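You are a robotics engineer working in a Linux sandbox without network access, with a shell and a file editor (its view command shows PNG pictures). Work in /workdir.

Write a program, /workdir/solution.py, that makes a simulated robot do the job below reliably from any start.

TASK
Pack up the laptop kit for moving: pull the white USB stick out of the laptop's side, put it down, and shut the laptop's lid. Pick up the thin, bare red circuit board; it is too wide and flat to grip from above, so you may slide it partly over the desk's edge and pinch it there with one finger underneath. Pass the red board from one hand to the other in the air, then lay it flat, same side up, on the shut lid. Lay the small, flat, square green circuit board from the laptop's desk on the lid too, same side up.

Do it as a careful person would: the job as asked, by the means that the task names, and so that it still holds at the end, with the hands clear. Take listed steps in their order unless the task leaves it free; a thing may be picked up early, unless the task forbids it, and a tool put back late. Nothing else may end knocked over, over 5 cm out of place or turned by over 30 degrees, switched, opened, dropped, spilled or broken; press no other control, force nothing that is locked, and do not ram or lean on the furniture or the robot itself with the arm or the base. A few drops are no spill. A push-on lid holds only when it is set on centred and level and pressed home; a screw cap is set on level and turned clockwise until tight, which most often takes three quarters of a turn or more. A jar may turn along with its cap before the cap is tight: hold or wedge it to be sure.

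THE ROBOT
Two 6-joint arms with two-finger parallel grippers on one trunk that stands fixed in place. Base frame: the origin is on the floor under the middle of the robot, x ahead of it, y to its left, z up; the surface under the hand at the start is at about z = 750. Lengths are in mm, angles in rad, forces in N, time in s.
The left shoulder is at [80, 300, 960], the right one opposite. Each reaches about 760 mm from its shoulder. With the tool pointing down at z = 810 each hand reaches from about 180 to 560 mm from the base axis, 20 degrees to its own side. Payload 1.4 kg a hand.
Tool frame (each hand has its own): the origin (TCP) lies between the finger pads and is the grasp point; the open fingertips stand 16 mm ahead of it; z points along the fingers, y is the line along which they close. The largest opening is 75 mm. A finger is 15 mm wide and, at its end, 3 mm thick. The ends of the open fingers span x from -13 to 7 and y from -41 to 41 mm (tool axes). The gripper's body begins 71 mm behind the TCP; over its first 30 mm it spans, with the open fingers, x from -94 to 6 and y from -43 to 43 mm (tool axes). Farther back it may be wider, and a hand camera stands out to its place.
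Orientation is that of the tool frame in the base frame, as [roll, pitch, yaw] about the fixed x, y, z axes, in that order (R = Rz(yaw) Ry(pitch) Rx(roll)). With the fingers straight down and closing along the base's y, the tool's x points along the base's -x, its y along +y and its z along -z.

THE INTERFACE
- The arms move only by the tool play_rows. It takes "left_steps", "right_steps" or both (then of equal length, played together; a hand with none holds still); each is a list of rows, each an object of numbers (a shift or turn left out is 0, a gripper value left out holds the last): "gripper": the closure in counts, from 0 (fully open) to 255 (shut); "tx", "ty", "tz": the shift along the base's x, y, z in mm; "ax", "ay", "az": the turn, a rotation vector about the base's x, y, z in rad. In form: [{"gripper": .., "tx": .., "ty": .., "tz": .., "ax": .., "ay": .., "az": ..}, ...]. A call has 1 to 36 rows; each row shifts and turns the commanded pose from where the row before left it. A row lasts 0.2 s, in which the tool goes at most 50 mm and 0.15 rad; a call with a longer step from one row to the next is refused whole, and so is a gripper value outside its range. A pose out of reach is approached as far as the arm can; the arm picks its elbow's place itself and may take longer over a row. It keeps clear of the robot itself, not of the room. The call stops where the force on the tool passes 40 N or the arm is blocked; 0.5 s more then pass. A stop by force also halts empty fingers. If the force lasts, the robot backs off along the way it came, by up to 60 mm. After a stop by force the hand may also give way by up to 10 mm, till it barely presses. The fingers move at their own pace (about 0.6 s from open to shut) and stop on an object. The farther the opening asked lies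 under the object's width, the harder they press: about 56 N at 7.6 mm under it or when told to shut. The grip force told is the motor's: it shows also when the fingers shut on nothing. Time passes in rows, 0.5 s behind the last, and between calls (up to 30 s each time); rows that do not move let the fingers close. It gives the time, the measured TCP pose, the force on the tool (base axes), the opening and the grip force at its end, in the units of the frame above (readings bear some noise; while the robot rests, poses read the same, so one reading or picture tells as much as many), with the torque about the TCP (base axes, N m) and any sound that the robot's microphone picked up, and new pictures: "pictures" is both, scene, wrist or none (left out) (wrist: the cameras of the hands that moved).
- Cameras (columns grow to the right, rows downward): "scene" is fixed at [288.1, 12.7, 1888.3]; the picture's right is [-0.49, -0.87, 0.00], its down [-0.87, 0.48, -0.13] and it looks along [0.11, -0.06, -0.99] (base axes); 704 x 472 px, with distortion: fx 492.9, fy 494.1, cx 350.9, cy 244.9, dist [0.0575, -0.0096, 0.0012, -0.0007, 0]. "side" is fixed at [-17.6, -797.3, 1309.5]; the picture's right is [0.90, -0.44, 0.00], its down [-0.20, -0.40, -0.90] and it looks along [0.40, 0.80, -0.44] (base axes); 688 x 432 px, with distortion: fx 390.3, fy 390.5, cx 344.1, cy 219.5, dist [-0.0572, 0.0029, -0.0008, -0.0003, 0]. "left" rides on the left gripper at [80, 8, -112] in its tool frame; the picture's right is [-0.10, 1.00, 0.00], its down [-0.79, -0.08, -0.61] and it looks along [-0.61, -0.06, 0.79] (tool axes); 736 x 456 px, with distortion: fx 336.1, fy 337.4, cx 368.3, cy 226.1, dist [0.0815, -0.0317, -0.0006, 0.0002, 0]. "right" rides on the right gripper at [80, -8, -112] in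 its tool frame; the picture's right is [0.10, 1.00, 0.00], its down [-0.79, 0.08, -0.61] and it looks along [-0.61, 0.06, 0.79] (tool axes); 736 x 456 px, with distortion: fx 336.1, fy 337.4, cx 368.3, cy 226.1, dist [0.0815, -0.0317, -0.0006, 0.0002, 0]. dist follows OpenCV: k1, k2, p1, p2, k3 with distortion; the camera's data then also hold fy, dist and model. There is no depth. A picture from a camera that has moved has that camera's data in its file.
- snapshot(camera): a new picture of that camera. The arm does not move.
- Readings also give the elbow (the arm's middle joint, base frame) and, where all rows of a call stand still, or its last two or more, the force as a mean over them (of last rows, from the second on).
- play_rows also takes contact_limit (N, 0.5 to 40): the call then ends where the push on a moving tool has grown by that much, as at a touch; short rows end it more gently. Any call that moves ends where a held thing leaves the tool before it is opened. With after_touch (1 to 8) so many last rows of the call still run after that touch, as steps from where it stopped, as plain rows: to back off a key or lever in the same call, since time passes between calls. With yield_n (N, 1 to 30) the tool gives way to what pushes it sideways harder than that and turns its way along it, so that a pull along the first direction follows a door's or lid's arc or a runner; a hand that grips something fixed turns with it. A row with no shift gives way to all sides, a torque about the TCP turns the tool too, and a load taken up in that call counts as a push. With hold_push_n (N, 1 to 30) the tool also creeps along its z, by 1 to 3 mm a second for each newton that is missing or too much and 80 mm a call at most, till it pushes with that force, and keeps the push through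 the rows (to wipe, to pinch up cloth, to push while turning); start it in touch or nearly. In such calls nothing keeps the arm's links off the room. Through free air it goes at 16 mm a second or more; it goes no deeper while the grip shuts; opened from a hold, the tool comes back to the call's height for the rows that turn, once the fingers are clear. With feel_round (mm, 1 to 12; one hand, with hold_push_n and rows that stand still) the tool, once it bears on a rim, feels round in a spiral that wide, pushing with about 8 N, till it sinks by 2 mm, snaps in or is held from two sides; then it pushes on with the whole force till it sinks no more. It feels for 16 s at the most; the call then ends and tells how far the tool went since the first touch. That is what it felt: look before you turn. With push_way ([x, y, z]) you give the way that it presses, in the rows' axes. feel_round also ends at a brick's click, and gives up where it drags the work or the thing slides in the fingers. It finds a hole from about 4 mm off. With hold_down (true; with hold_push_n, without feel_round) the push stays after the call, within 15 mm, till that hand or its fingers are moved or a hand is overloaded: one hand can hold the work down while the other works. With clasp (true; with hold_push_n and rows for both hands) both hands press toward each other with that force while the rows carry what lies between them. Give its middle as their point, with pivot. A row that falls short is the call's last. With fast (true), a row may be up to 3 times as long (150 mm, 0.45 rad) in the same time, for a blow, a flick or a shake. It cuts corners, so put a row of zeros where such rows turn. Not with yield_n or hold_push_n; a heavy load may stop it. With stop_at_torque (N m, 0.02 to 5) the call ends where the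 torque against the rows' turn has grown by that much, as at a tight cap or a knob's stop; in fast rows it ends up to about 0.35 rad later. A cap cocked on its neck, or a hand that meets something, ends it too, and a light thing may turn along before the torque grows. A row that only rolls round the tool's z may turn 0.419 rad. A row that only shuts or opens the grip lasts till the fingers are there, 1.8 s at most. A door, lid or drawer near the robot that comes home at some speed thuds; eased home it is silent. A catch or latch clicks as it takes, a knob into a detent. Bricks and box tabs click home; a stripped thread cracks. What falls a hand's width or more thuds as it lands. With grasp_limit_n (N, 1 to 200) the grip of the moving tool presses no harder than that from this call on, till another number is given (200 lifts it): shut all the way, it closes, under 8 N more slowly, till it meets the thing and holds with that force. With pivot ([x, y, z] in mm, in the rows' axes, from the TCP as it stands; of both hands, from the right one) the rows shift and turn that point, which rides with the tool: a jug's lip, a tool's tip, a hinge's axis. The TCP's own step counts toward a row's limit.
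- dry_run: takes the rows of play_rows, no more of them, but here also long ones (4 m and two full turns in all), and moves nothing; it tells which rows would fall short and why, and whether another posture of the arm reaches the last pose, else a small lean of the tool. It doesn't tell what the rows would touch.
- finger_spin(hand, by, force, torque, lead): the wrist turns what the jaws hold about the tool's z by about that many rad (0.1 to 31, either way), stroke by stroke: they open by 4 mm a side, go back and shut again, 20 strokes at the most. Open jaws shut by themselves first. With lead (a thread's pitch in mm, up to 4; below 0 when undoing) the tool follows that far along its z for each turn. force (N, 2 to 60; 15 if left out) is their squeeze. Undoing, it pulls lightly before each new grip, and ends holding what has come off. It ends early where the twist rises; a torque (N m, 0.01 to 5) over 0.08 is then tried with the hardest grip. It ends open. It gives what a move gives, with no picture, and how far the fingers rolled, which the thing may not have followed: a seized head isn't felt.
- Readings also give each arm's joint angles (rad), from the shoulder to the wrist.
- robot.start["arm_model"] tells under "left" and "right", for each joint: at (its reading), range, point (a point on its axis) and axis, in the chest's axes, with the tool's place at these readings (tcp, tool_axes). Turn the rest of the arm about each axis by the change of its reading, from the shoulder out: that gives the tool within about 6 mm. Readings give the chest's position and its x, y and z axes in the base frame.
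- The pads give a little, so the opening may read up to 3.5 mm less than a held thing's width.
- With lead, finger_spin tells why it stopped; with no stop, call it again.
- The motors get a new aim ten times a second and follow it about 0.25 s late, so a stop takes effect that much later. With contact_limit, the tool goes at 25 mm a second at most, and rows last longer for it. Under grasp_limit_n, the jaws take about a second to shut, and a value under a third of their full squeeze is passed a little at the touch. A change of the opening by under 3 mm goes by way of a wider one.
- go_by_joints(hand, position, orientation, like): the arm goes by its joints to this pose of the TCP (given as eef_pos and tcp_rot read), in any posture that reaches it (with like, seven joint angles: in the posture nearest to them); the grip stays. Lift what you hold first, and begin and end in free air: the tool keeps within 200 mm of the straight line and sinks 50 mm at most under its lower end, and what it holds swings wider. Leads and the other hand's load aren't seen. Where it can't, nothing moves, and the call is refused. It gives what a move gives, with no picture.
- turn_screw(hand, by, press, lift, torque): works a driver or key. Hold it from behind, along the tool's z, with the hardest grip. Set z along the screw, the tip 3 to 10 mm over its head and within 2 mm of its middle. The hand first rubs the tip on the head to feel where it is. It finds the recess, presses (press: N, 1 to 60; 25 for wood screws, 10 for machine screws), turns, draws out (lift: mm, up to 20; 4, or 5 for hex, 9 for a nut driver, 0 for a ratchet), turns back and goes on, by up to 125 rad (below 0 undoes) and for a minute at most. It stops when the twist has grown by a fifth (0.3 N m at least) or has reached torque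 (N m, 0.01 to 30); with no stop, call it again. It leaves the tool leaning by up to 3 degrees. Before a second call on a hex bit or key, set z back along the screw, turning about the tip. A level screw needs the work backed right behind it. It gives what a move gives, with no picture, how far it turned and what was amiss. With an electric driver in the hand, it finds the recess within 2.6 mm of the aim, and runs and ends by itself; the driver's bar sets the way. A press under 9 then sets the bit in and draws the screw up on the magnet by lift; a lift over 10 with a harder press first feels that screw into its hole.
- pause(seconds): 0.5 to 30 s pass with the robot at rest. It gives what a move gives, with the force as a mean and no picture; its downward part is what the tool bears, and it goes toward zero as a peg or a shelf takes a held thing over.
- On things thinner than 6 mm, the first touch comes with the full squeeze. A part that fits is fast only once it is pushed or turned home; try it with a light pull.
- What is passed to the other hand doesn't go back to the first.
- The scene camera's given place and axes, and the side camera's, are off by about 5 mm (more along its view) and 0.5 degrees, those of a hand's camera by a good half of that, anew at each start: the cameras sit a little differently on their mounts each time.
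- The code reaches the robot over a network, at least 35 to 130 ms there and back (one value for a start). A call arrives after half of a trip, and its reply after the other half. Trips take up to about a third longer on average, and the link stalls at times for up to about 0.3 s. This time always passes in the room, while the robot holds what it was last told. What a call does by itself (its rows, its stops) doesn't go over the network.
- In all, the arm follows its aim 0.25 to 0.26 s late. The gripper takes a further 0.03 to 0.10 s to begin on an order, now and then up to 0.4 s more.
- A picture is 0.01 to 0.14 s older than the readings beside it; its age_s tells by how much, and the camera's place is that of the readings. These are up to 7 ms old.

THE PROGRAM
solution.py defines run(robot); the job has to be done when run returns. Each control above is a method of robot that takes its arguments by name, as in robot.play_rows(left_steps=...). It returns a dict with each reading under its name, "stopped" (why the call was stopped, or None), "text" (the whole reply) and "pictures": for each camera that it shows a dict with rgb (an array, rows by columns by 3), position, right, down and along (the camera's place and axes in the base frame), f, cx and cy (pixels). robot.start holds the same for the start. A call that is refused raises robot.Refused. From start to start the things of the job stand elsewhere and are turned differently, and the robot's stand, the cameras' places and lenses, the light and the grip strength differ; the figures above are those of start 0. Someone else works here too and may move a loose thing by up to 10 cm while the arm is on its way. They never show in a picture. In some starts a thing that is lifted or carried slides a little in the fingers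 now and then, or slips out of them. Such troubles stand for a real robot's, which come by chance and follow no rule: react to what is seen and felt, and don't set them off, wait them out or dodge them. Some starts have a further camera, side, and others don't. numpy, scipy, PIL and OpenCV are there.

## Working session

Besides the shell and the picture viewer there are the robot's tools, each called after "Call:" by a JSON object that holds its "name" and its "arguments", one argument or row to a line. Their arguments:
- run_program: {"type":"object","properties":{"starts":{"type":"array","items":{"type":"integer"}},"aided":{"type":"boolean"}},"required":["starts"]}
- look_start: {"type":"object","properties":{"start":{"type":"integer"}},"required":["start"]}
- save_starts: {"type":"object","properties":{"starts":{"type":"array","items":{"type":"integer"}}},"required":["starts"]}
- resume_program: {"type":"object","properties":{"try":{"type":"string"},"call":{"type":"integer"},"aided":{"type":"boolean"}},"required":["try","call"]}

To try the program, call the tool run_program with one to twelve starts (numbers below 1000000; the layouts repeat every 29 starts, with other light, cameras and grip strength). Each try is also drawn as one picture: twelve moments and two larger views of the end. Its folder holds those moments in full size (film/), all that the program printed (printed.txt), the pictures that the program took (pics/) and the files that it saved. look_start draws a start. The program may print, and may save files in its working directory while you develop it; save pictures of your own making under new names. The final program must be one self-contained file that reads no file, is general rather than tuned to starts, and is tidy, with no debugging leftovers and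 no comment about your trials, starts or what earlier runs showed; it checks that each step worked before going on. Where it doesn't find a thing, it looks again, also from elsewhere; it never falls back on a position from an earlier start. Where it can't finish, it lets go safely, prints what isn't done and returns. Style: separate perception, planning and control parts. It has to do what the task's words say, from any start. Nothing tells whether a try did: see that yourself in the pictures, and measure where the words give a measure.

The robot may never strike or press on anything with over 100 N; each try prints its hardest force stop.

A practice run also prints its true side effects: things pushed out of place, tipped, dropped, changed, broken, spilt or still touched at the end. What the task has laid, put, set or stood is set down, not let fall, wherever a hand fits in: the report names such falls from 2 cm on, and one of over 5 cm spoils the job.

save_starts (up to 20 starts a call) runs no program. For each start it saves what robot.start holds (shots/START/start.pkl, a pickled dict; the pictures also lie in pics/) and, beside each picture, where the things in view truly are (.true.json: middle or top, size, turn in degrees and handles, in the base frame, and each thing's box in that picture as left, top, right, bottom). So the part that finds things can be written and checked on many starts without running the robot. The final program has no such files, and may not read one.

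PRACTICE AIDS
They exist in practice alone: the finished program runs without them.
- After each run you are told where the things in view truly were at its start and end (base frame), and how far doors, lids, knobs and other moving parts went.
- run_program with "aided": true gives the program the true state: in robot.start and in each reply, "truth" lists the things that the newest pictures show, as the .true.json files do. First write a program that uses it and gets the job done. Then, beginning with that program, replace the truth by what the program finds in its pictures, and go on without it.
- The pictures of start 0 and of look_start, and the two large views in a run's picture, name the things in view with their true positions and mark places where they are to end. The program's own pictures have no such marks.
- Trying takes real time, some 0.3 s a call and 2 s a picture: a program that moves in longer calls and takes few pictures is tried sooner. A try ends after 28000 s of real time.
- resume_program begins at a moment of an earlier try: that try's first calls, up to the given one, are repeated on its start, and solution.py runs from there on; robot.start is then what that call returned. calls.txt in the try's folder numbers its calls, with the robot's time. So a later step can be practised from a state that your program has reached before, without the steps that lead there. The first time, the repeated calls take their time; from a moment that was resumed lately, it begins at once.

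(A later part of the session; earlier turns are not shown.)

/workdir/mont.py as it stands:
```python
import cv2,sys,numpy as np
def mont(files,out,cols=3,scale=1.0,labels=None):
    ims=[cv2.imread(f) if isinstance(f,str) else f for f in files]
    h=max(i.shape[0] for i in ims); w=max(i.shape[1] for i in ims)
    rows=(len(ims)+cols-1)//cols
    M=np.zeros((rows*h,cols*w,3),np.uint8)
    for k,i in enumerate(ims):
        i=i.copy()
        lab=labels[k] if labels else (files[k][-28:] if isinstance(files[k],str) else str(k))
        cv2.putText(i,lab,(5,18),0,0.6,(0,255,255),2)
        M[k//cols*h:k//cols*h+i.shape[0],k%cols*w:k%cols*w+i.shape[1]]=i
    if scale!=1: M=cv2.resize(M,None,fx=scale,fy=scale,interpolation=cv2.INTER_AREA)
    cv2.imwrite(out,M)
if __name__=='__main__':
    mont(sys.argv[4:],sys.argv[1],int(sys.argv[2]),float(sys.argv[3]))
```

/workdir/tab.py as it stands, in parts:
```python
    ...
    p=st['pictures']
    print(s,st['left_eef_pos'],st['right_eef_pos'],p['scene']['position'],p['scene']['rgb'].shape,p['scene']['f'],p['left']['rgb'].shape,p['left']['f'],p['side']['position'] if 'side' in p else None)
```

View /workdir/v/a.png

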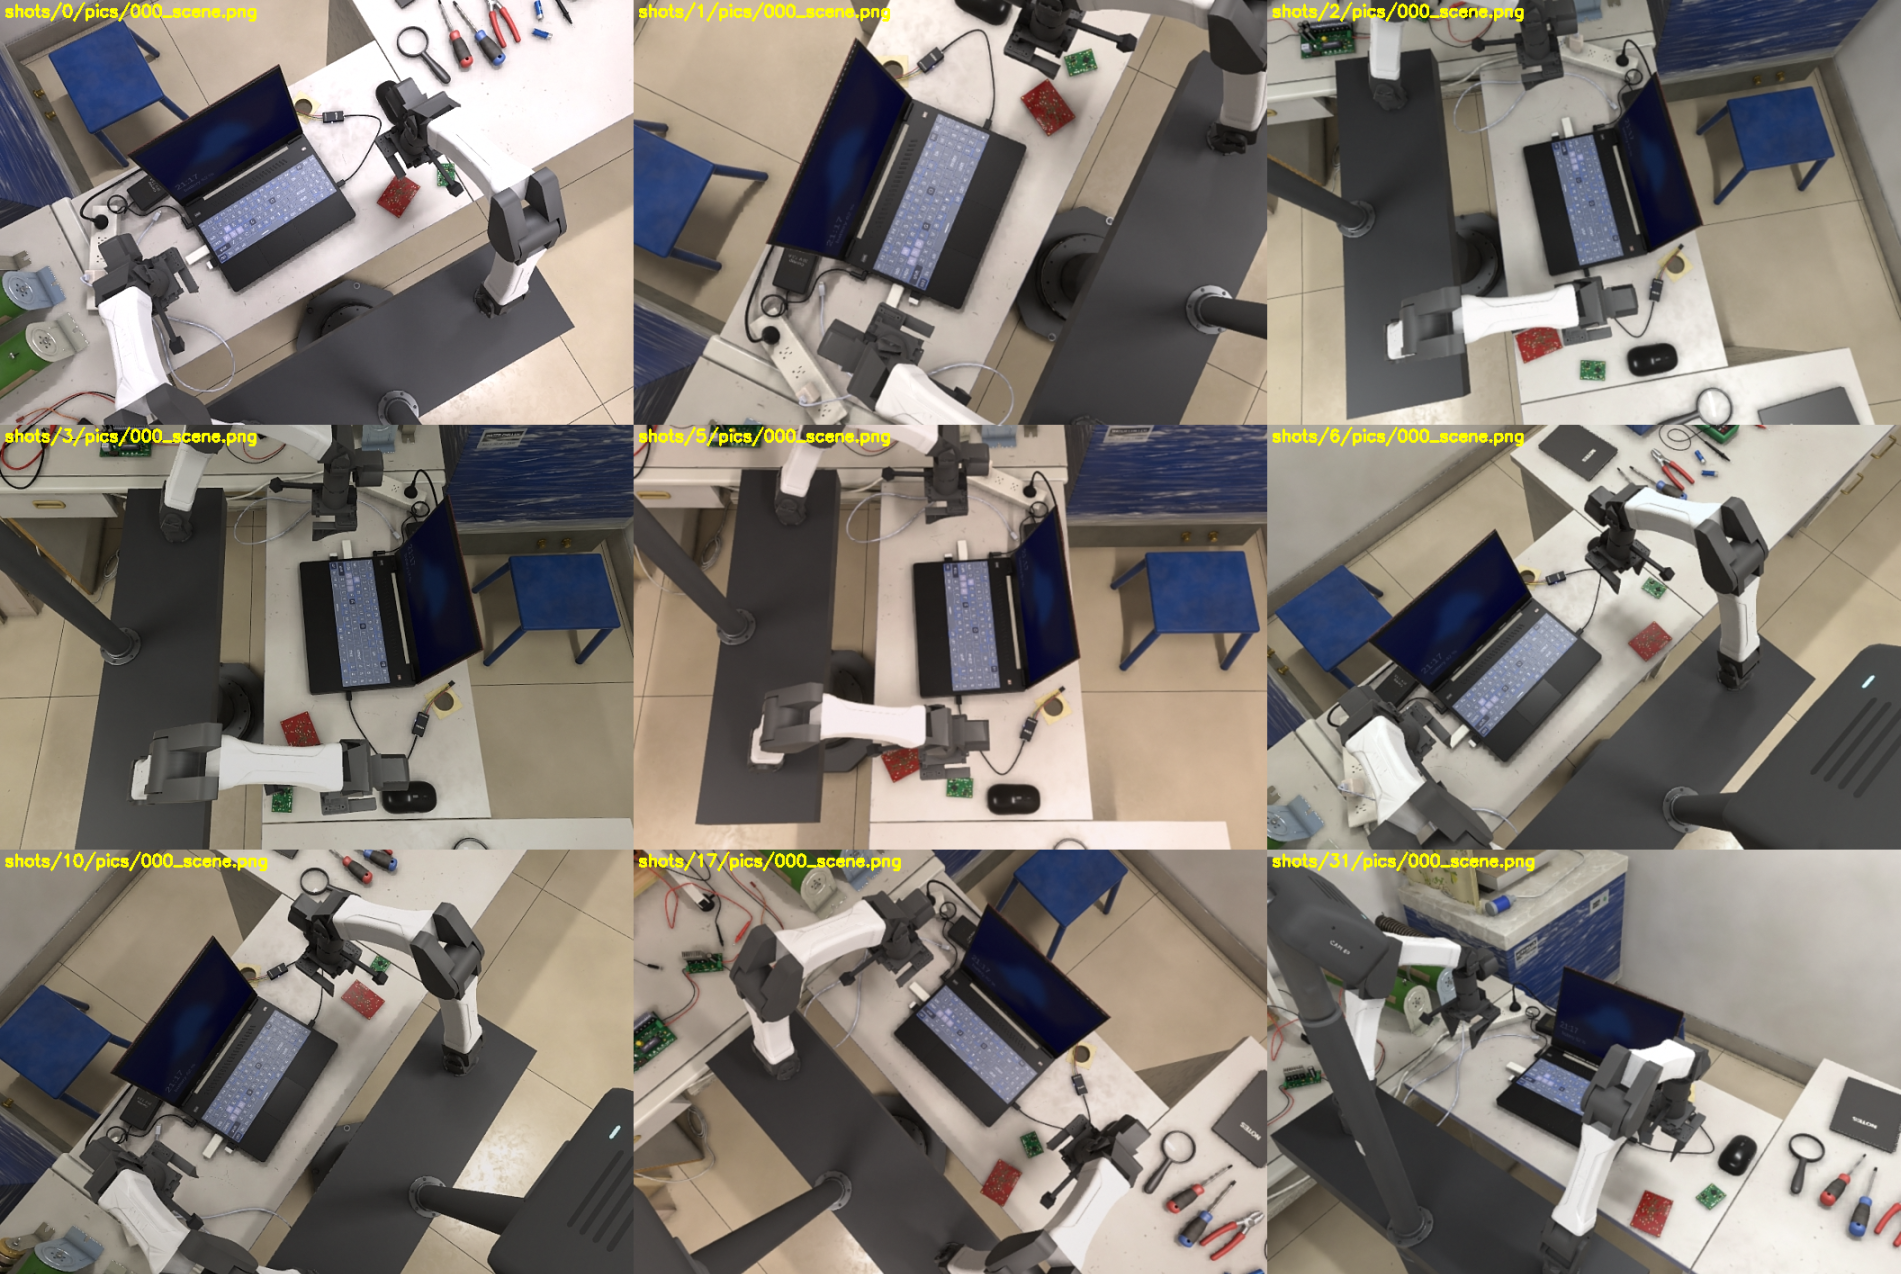

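View /workdir/v/b.png

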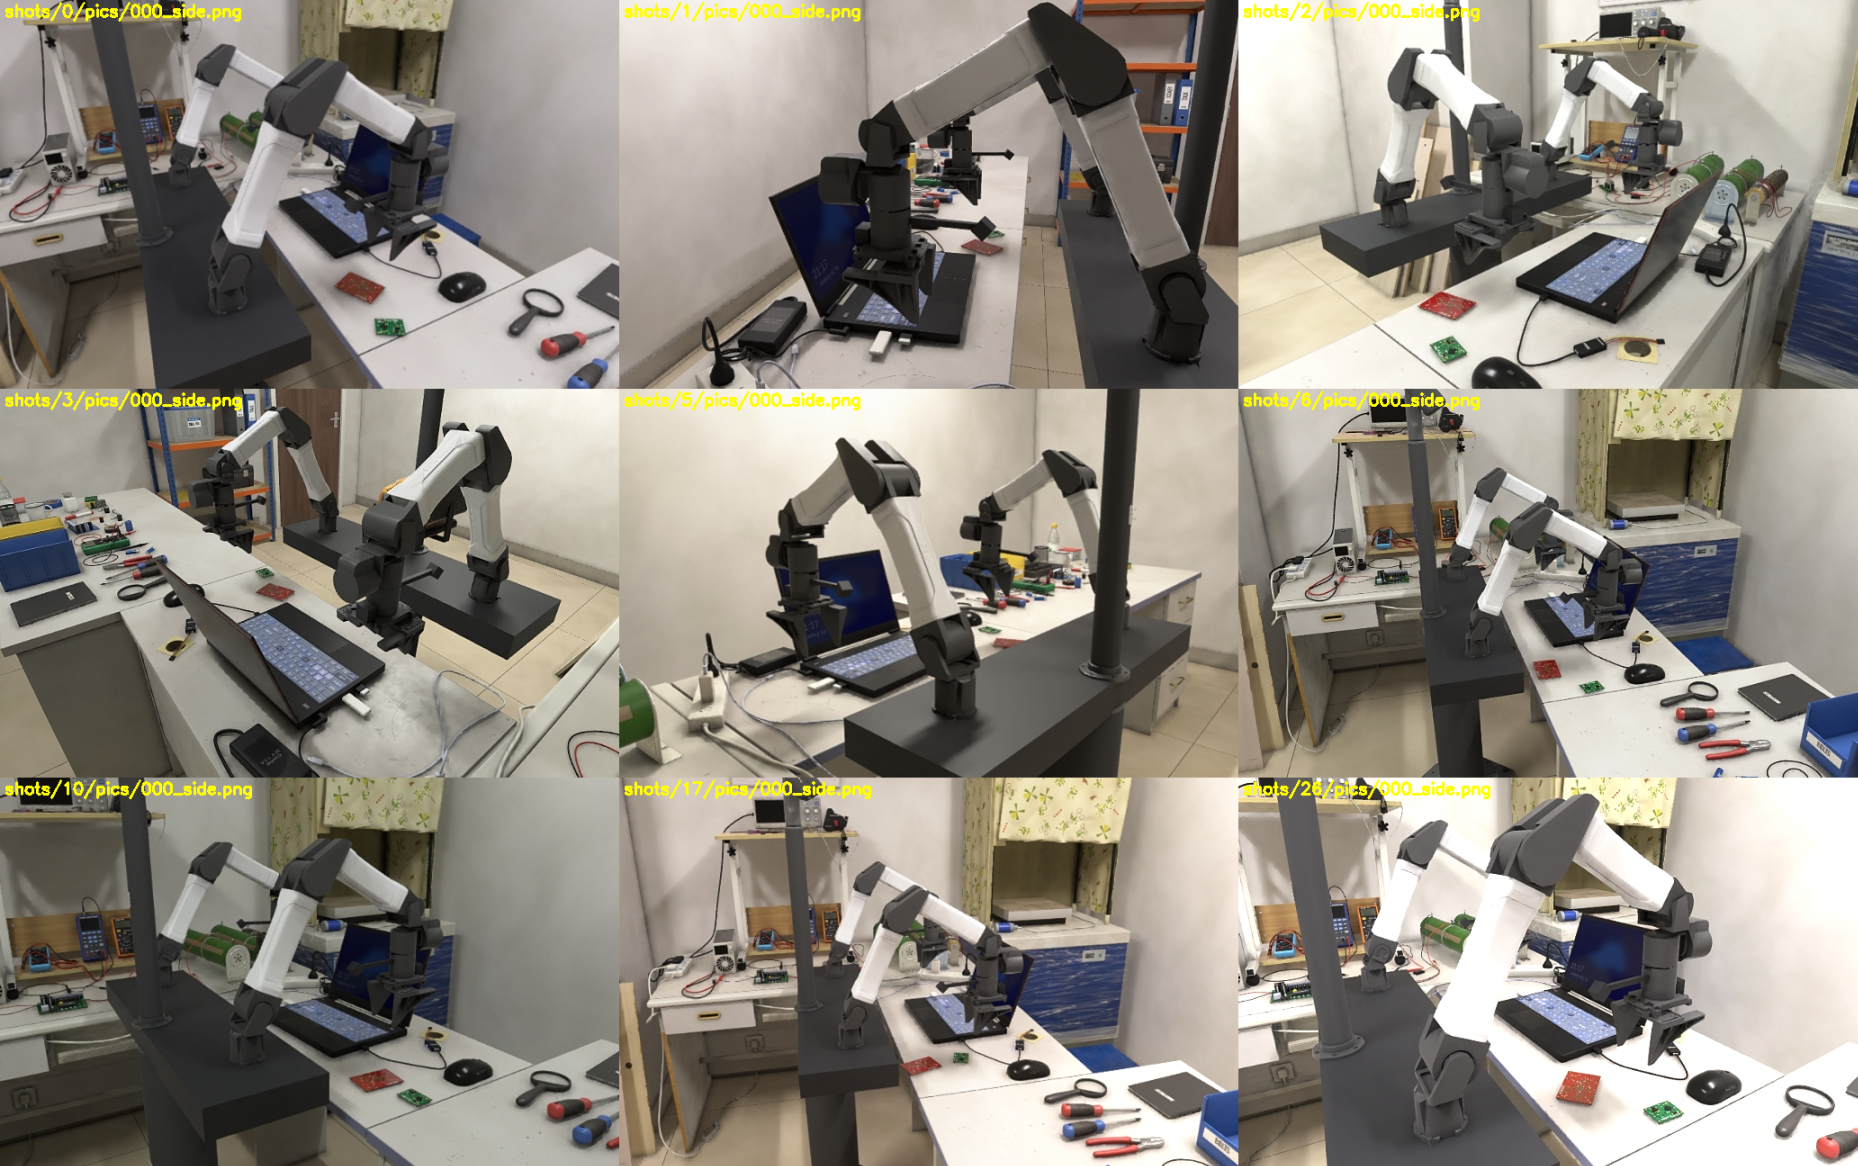

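```bash
cd /workdir; cat > lib.py <<'E'
import numpy as np,cv2,pickle,json
from scipy.spatial.transform import Rotation as Rot
def load(s): return pickle.load(open(f'/workdir/shots/{s}/start.pkl','rb'))
def truth(s):
    T={}
    for c in ['scene','left','right','side']:
        try: d=json.load(open(f'/workdir/shots/{s}/pics/000_{c}.true.json'))
        except: continue
        for t in d['things']: T[t['name']]=t
    return T
def loadpic(path):
    p=json.load(open(path.replace('.png','.json')))
    for k in ['position','right','down','along','dist']: p[k]=np.array(p[k],float)
    p['rgb']=cv2.imread(path)[:,:,::-1].copy()
    return p
def camR(p): return np.array([p['right'],p['down'],p['along']],float)
def proj(p,X):
    X=np.asarray(X,float); c=(X-p['position'])@camR(p).T
    x=c[...,0]/c[...,2]; y=c[...,1]/c[...,2]
    k1,k2,p1,p2,k3=p['dist']; r2=np.minimum(x*x+y*y,2.5)
    g=1+k1*r2+k2*r2*r2+k3*r2**3
    xd=x*g+2*p1*x*y+p2*(r2+2*x*x); yd=y*g+p1*(r2+2*y*y)+2*p2*x*y
    return np.stack([p['f']*xd+p['cx'],p['fy']*yd+p['cy']],-1)
def ray(p,uv):
    uv=np.asarray(uv,float).reshape(-1,1,2)
    K=np.array([[p['f'],0,p['cx']],[0,p['fy'],p['cy']],[0,0,1]])
    n=cv2.undistortPointsIter(uv,K,np.array(p['dist'],float),None,None,(3,30,1e-9)).reshape(-1,2)
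    d=np.c_[n,np.ones(len(n))]@camR(p)
    return d/np.linalg.norm(d,axis=1,keepdims=True)
def onz(p,uv,z):
    d=ray(p,uv); return p['position']+d*((z-p['position'][2])/d[:,2])[:,None]
def tri(obs):
    A=np.zeros((3,3));b=np.zeros(3)
    for p,uv in obs:
        d=ray(p,uv)[0];M=np.eye(3)-np.outer(d,d);A+=M;b+=M@p['position']
    return np.linalg.solve(A,b)
def top(p,z,x0,x1,y0,y1,res=1.0,grid=50):
    xs=np.arange(x1,x0,-res); ys=np.arange(y1,y0,-res)
    X=np.stack(list(np.meshgrid(xs,ys,indexing='ij'))+[np.full((len(xs),len(ys)),z)],-1)
    uv=proj(p,X).astype(np.float32)
    im=cv2.remap(p['rgb'][:,:,::-1],uv[...,0],uv[...,1],cv2.INTER_CUBIC)
    if grid:
        ov=im.copy()
        for x in range(int(np.ceil(x0/grid))*grid,int(x1),grid):
            r=int((x1-x)/res); cv2.line(ov,(0,r),(im.shape[1],r),(0,255,255),1); cv2.putText(im,str(x),(0,r),0,0.4,(0,0,255),1);cv2.putText(ov,str(x),(0,r),0,0.4,(0,0,255),1)
        for y in range(int(np.ceil(y0/grid))*grid,int(y1),grid):
            c=int((y1-y)/res); cv2.line(ov,(c,0),(c,im.shape[0]),(0,255,255),1); cv2.putText(im,str(y),(c,10),0,0.4,(0,0,255),1);cv2.putText(ov,str(y),(c,10),0,0.4,(0,0,255),1)
        im=cv2.addWeighted(im,0.7,ov,0.3,0)
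    return im
E
python3 -c "
from lib import *
cv2.imwrite('v/a.png',top(load(2)['pictures']['scene'],750,-100,850,-700,700,0.8))
cv2.imwrite('v/b.png',top(load(17)['pictures']['scene'],750,-100,850,-700,700,0.8))
"

```

```text
(no output)
```

View /workdir/v/a.png

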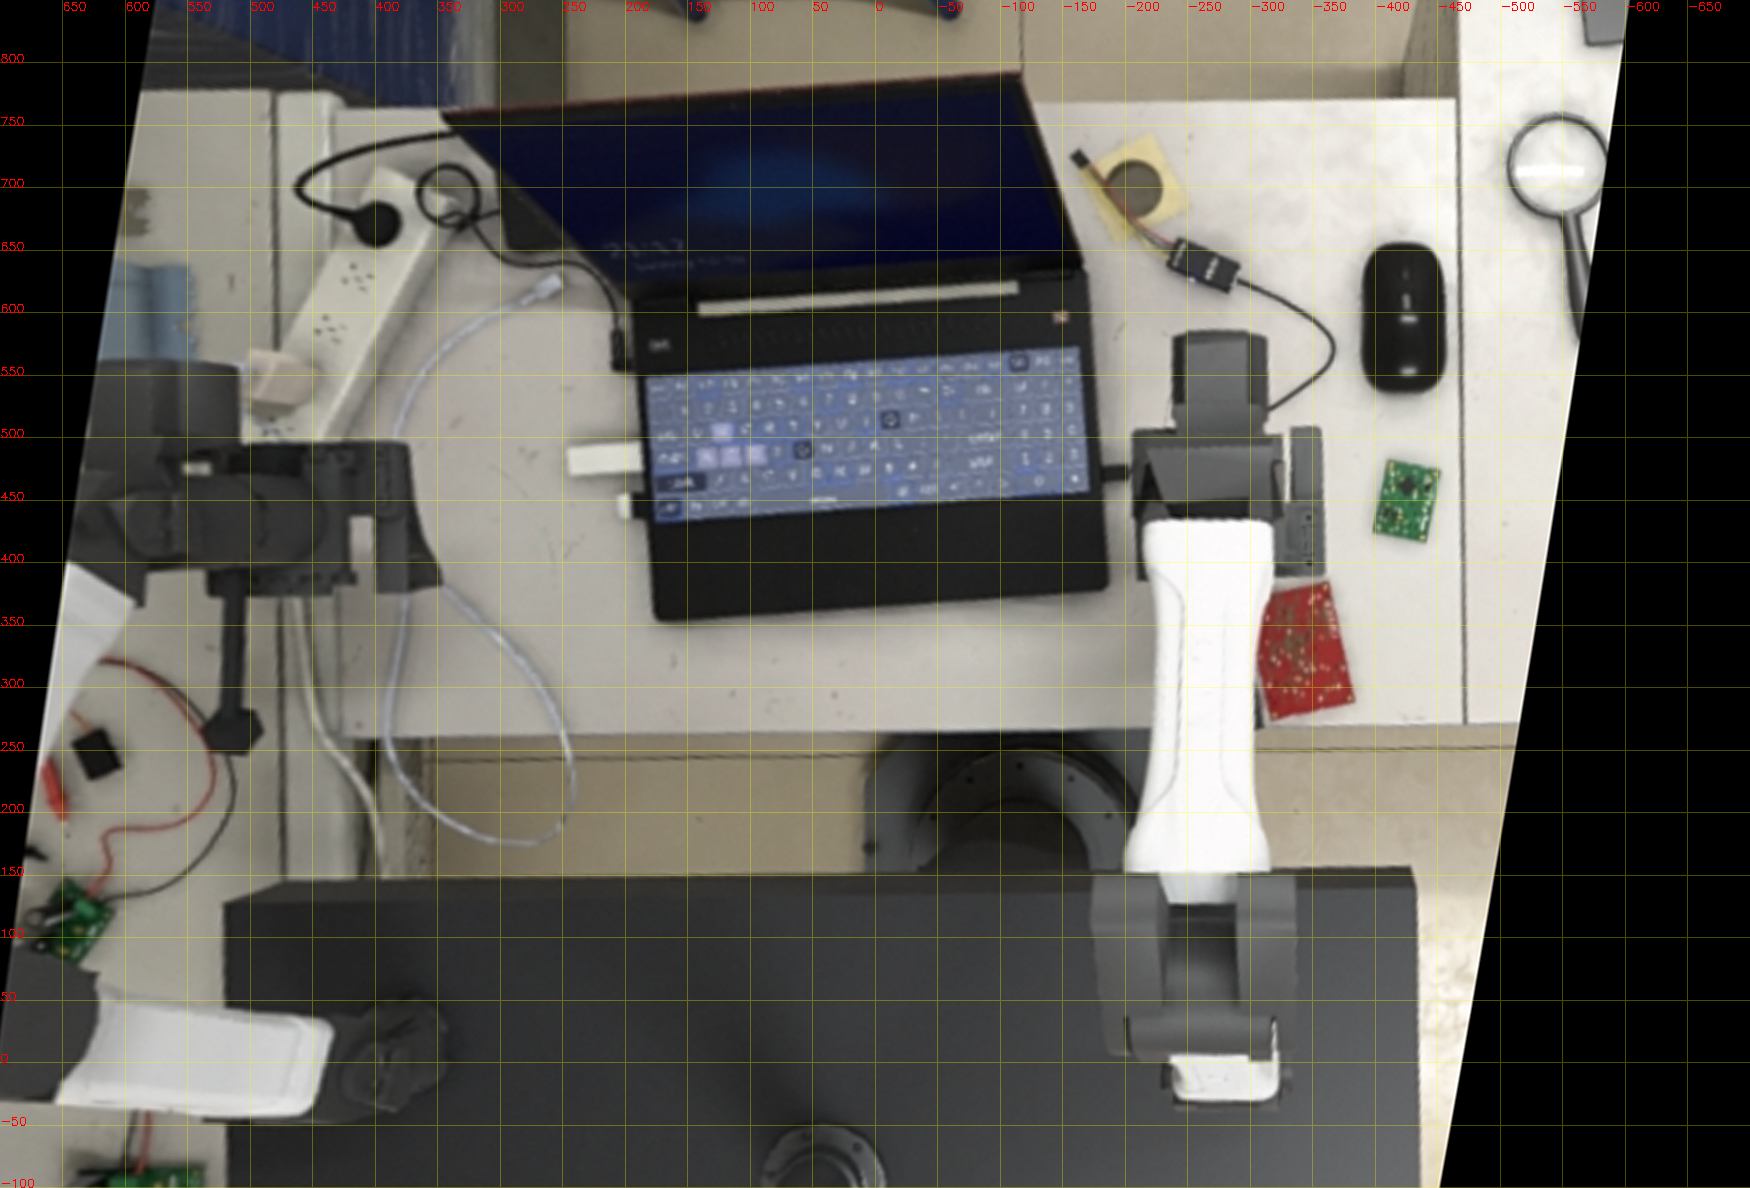

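View /workdir/v/b.png

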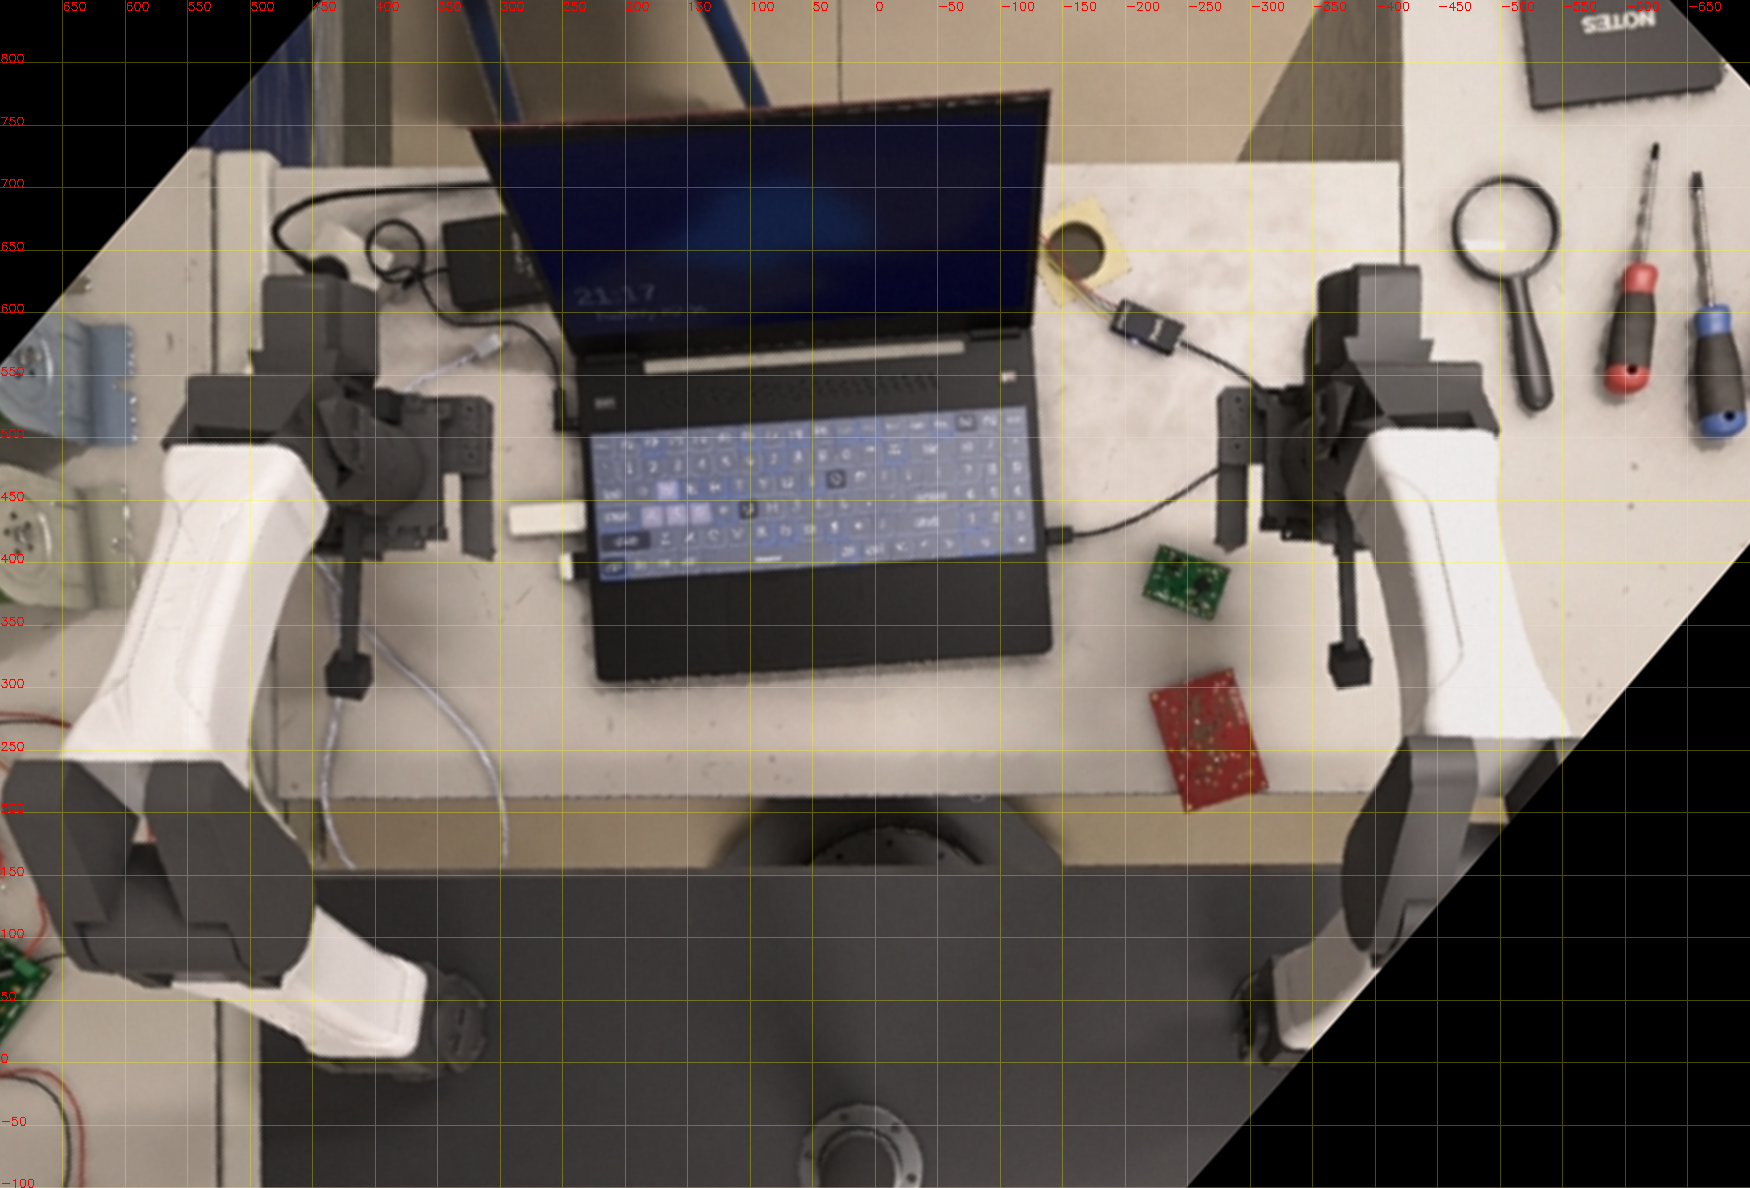

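```bash
cd /workdir; python3 mont.py v/a.png 3 0.85 shots/{0,2,3,6,10,21}/pics/000_left.png shots/{0,2,3,6,10,21}/pics/000_right.png
python3 -c "
from lib import *
from mont import mont
L=[]
for s,(u,v) in [(1,(300,270)),(2,(300,210)),(5,(195,230)),(3,(400,270)),(9,(340,220)),(20,(340,250))]:
    im=load(s)['pictures']['side']['rgb'][:,:,::-1]
    c=im[max(v-130,0):v+130,u-130:u+130]
    c=(255*(c/255.)**0.6).astype(np.uint8)
    L.append(cv2.resize(c,None,fx=2.4,fy=2.4,interpolation=cv2.INTER_CUBIC))
mont(L,'v/b.png',3)
"
```

```text
(no output)
```

View /workdir/v/a.png

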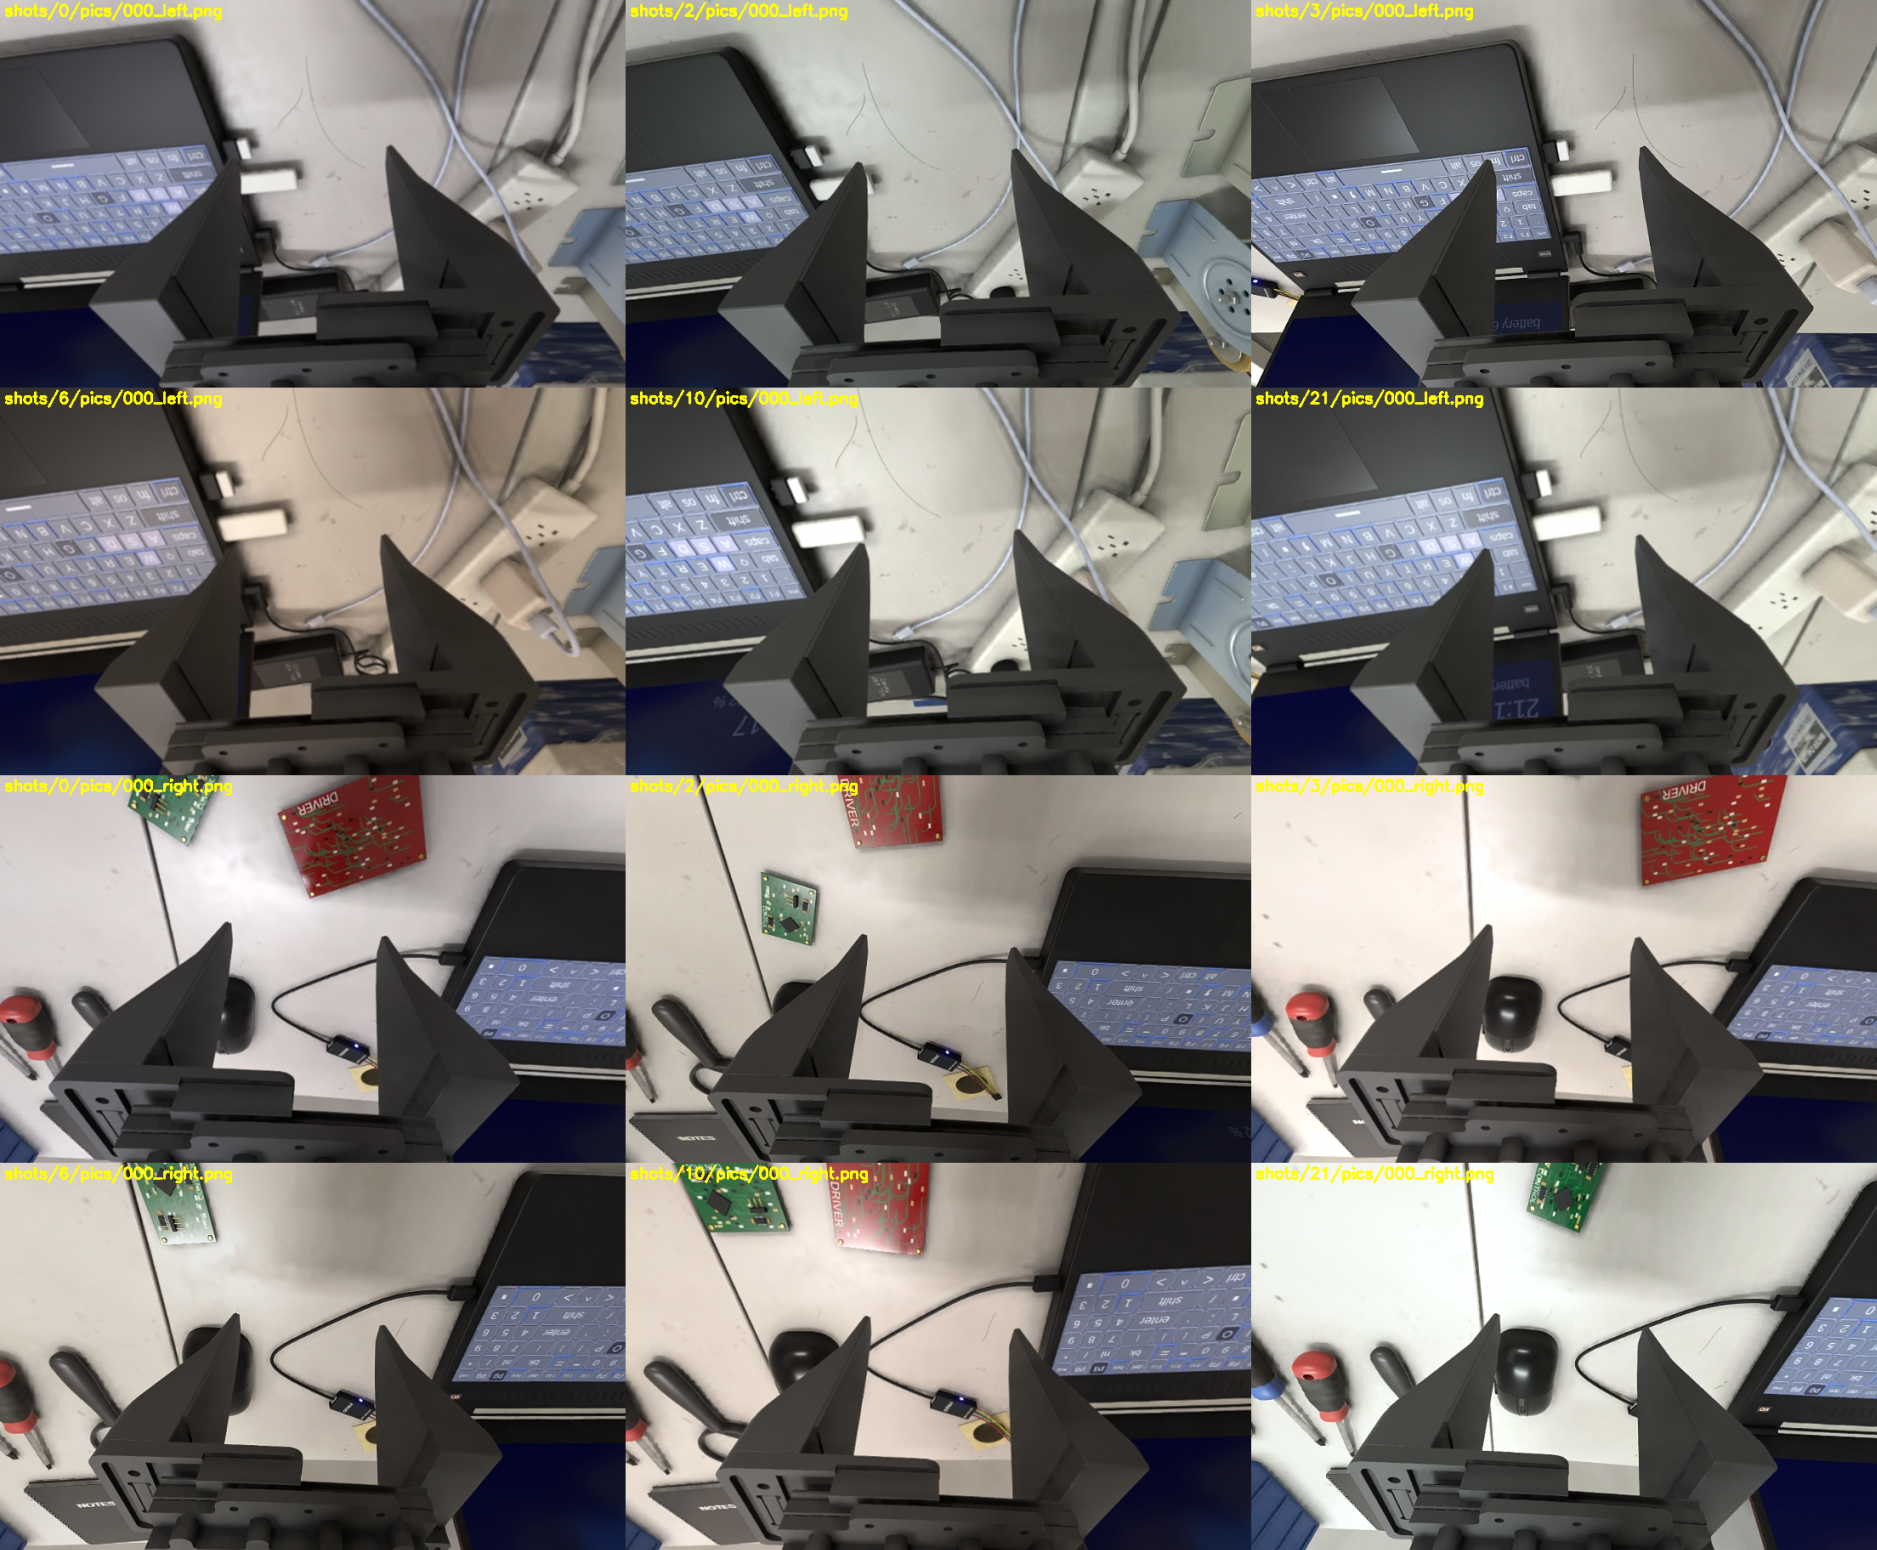

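View /workdir/v/b.png

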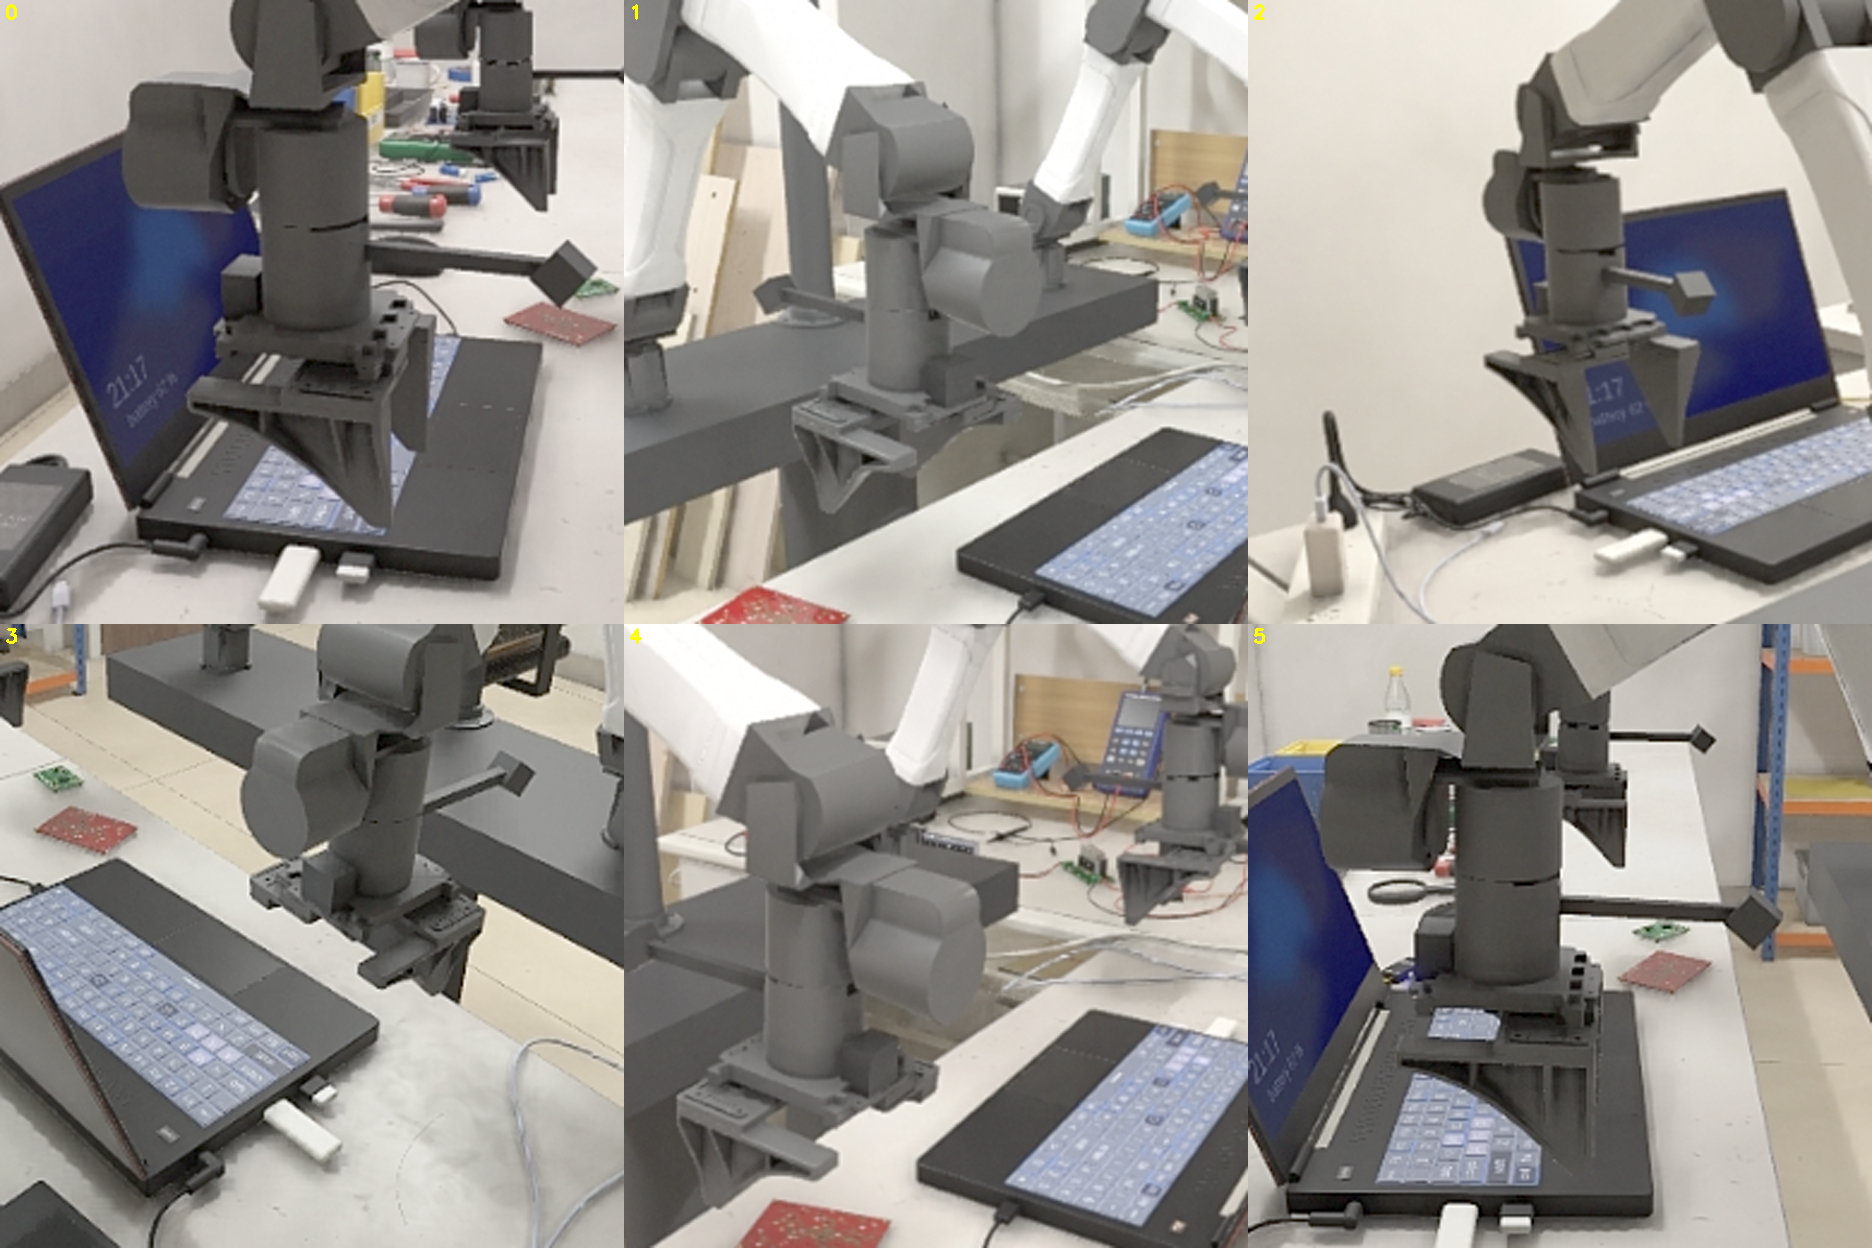

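```bash
cd /workdir; cat > kin.py <<'E'
import numpy as np
from scipy.spatial.transform import Rotation as Rot
IDX=[0,1,3,4,5,6]
def rodr(a,t):
    a=np.asarray(a,float);K=np.array([[0,-a[2],a[1]],[a[2],0,-a[0]],[-a[1],a[0],0]])
    return np.eye(3)+np.sin(t)*K+(1-np.cos(t))*K@K
class Arm:
    def __init__(s,start,side):
        m=start['arm_model'][side]; c=np.array([0,0,960.])
        s.q0=np.array(m['at'])[IDX]; s.rng=np.array(m['range'])[IDX]
        s.pt=np.array(m['point'])[IDX]+c; a=np.array(m['axis'])[IDX]; s.ax=a/np.linalg.norm(a,axis=1,keepdims=True)
        s.p0=np.array(m['tcp'])+c; U,_,V=np.linalg.svd(np.array(m['tool_axes']).T); s.R0=U@V
    def frames(s,q):
        R=np.eye(3);t=np.zeros(3);F=[]
        for i in range(6):
            r=rodr(s.ax[i],q[i]-s.q0[i]); t=R@(s.pt[i]-r@s.pt[i])+t; R=R@r; F.append((R,t))
        return F
    def fk(s,q):
        R,t=s.frames(q)[-1]; return R@s.p0+t,R@s.R0
    def jac(s,q):
        F=s.frames(q);R,t=F[-1];p=R@s.p0+t;J=np.zeros((6,6))
        for i,(Ri,ti) in enumerate(F):
            a=Ri@s.ax[i];J[:3,i]=np.cross(a,p-(Ri@s.pt[i]+ti));J[3:,i]=a
        return p,R@s.R0,J
    def ik(s,p,R,q=None,it=60):
        q=(s.q0 if q is None else np.array(q,float)).copy();W=np.array([1,1,1,200,200,200.])
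        for k in range(it):
            pp,RR,J=s.jac(q);e=np.r_[p-pp,Rot.from_matrix(R@RR.T).as_rotvec()]*W
            if np.linalg.norm(e)<0.05:break
            Jw=J*W[:,None];dq=np.linalg.solve(Jw.T@Jw+25*np.eye(6),Jw.T@e)
            q=np.clip(q+dq*min(1,0.4/max(abs(dq).max(),1e-9)),s.rng[:,0],s.rng[:,1])
        return q,np.linalg.norm(e)
E
cat > solution.py <<'E'
import numpy as np, pickle
from scipy.spatial.transform import Rotation as Rot
def run(robot):
    print([m for m in dir(robot) if not m.startswith('_')])
    def show(tag,r):
        print(tag, r['clock'], r['stopped'], r['right_eef_pos'], r['right_tcp_rot'], r['right_force'], r['right_wrist_torque'], r['right_finger_gap'], r['right_joint angles'])
    show('start',robot.start)
    r=robot.play_rows(right_steps=[{'tz':25}]*4); show('up100',r); print(r['text']); print(r.keys())
    for k in range(3):
        r=robot.play_rows(right_steps=[{}]); show('zero',r)
    for k in range(5):
        r=robot.play_rows(right_steps=[{'tx':-2}]); show('x-2',r)
    for k in range(5):
        r=robot.play_rows(right_steps=[{'ty':2}]); show('y+2',r)
    for k in range(5):
        r=robot.play_rows(right_steps=[{'tz':-2}]); show('z-2',r)
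    for k in range(5):
        r=robot.play_rows(right_steps=[{'tz':2}]); show('z+2',r)
    for k in range(4):
        r=robot.play_rows(right_steps=[{'az':0.02}]); show('az',r)
    for k in range(4):
        r=robot.play_rows(right_steps=[{'ay':0.02}]); show('ay',r)
    for k in range(4):
        r=robot.play_rows(right_steps=[{'ax':0.02}]); show('ax',r)
    r=robot.go_by_joints(hand='right',position=[380,-250,950],orientation=[3.14159,0,3.14159]); show('gbj',r); print(r['text'])
    r=robot.play_rows(right_steps=[{}]); show('zero',r)
    r=robot.pause(seconds=2); show('pause',r); print(r['text'])
    r=robot.dry_run(right_steps=[{'tx':-200},{'tz':-150},{'ax':1.0}]); print(r)
    for g in (64,128,192,230,255,0):
        r=robot.play_rows(right_steps=[{'gripper':g}],pictures='wrist'); show('g%d'%g,r); print(r['right_gripper_force'])
    r=robot.snapshot(camera='scene'); print(r.keys(), r['text'])
E
```

```text
(no output)
```

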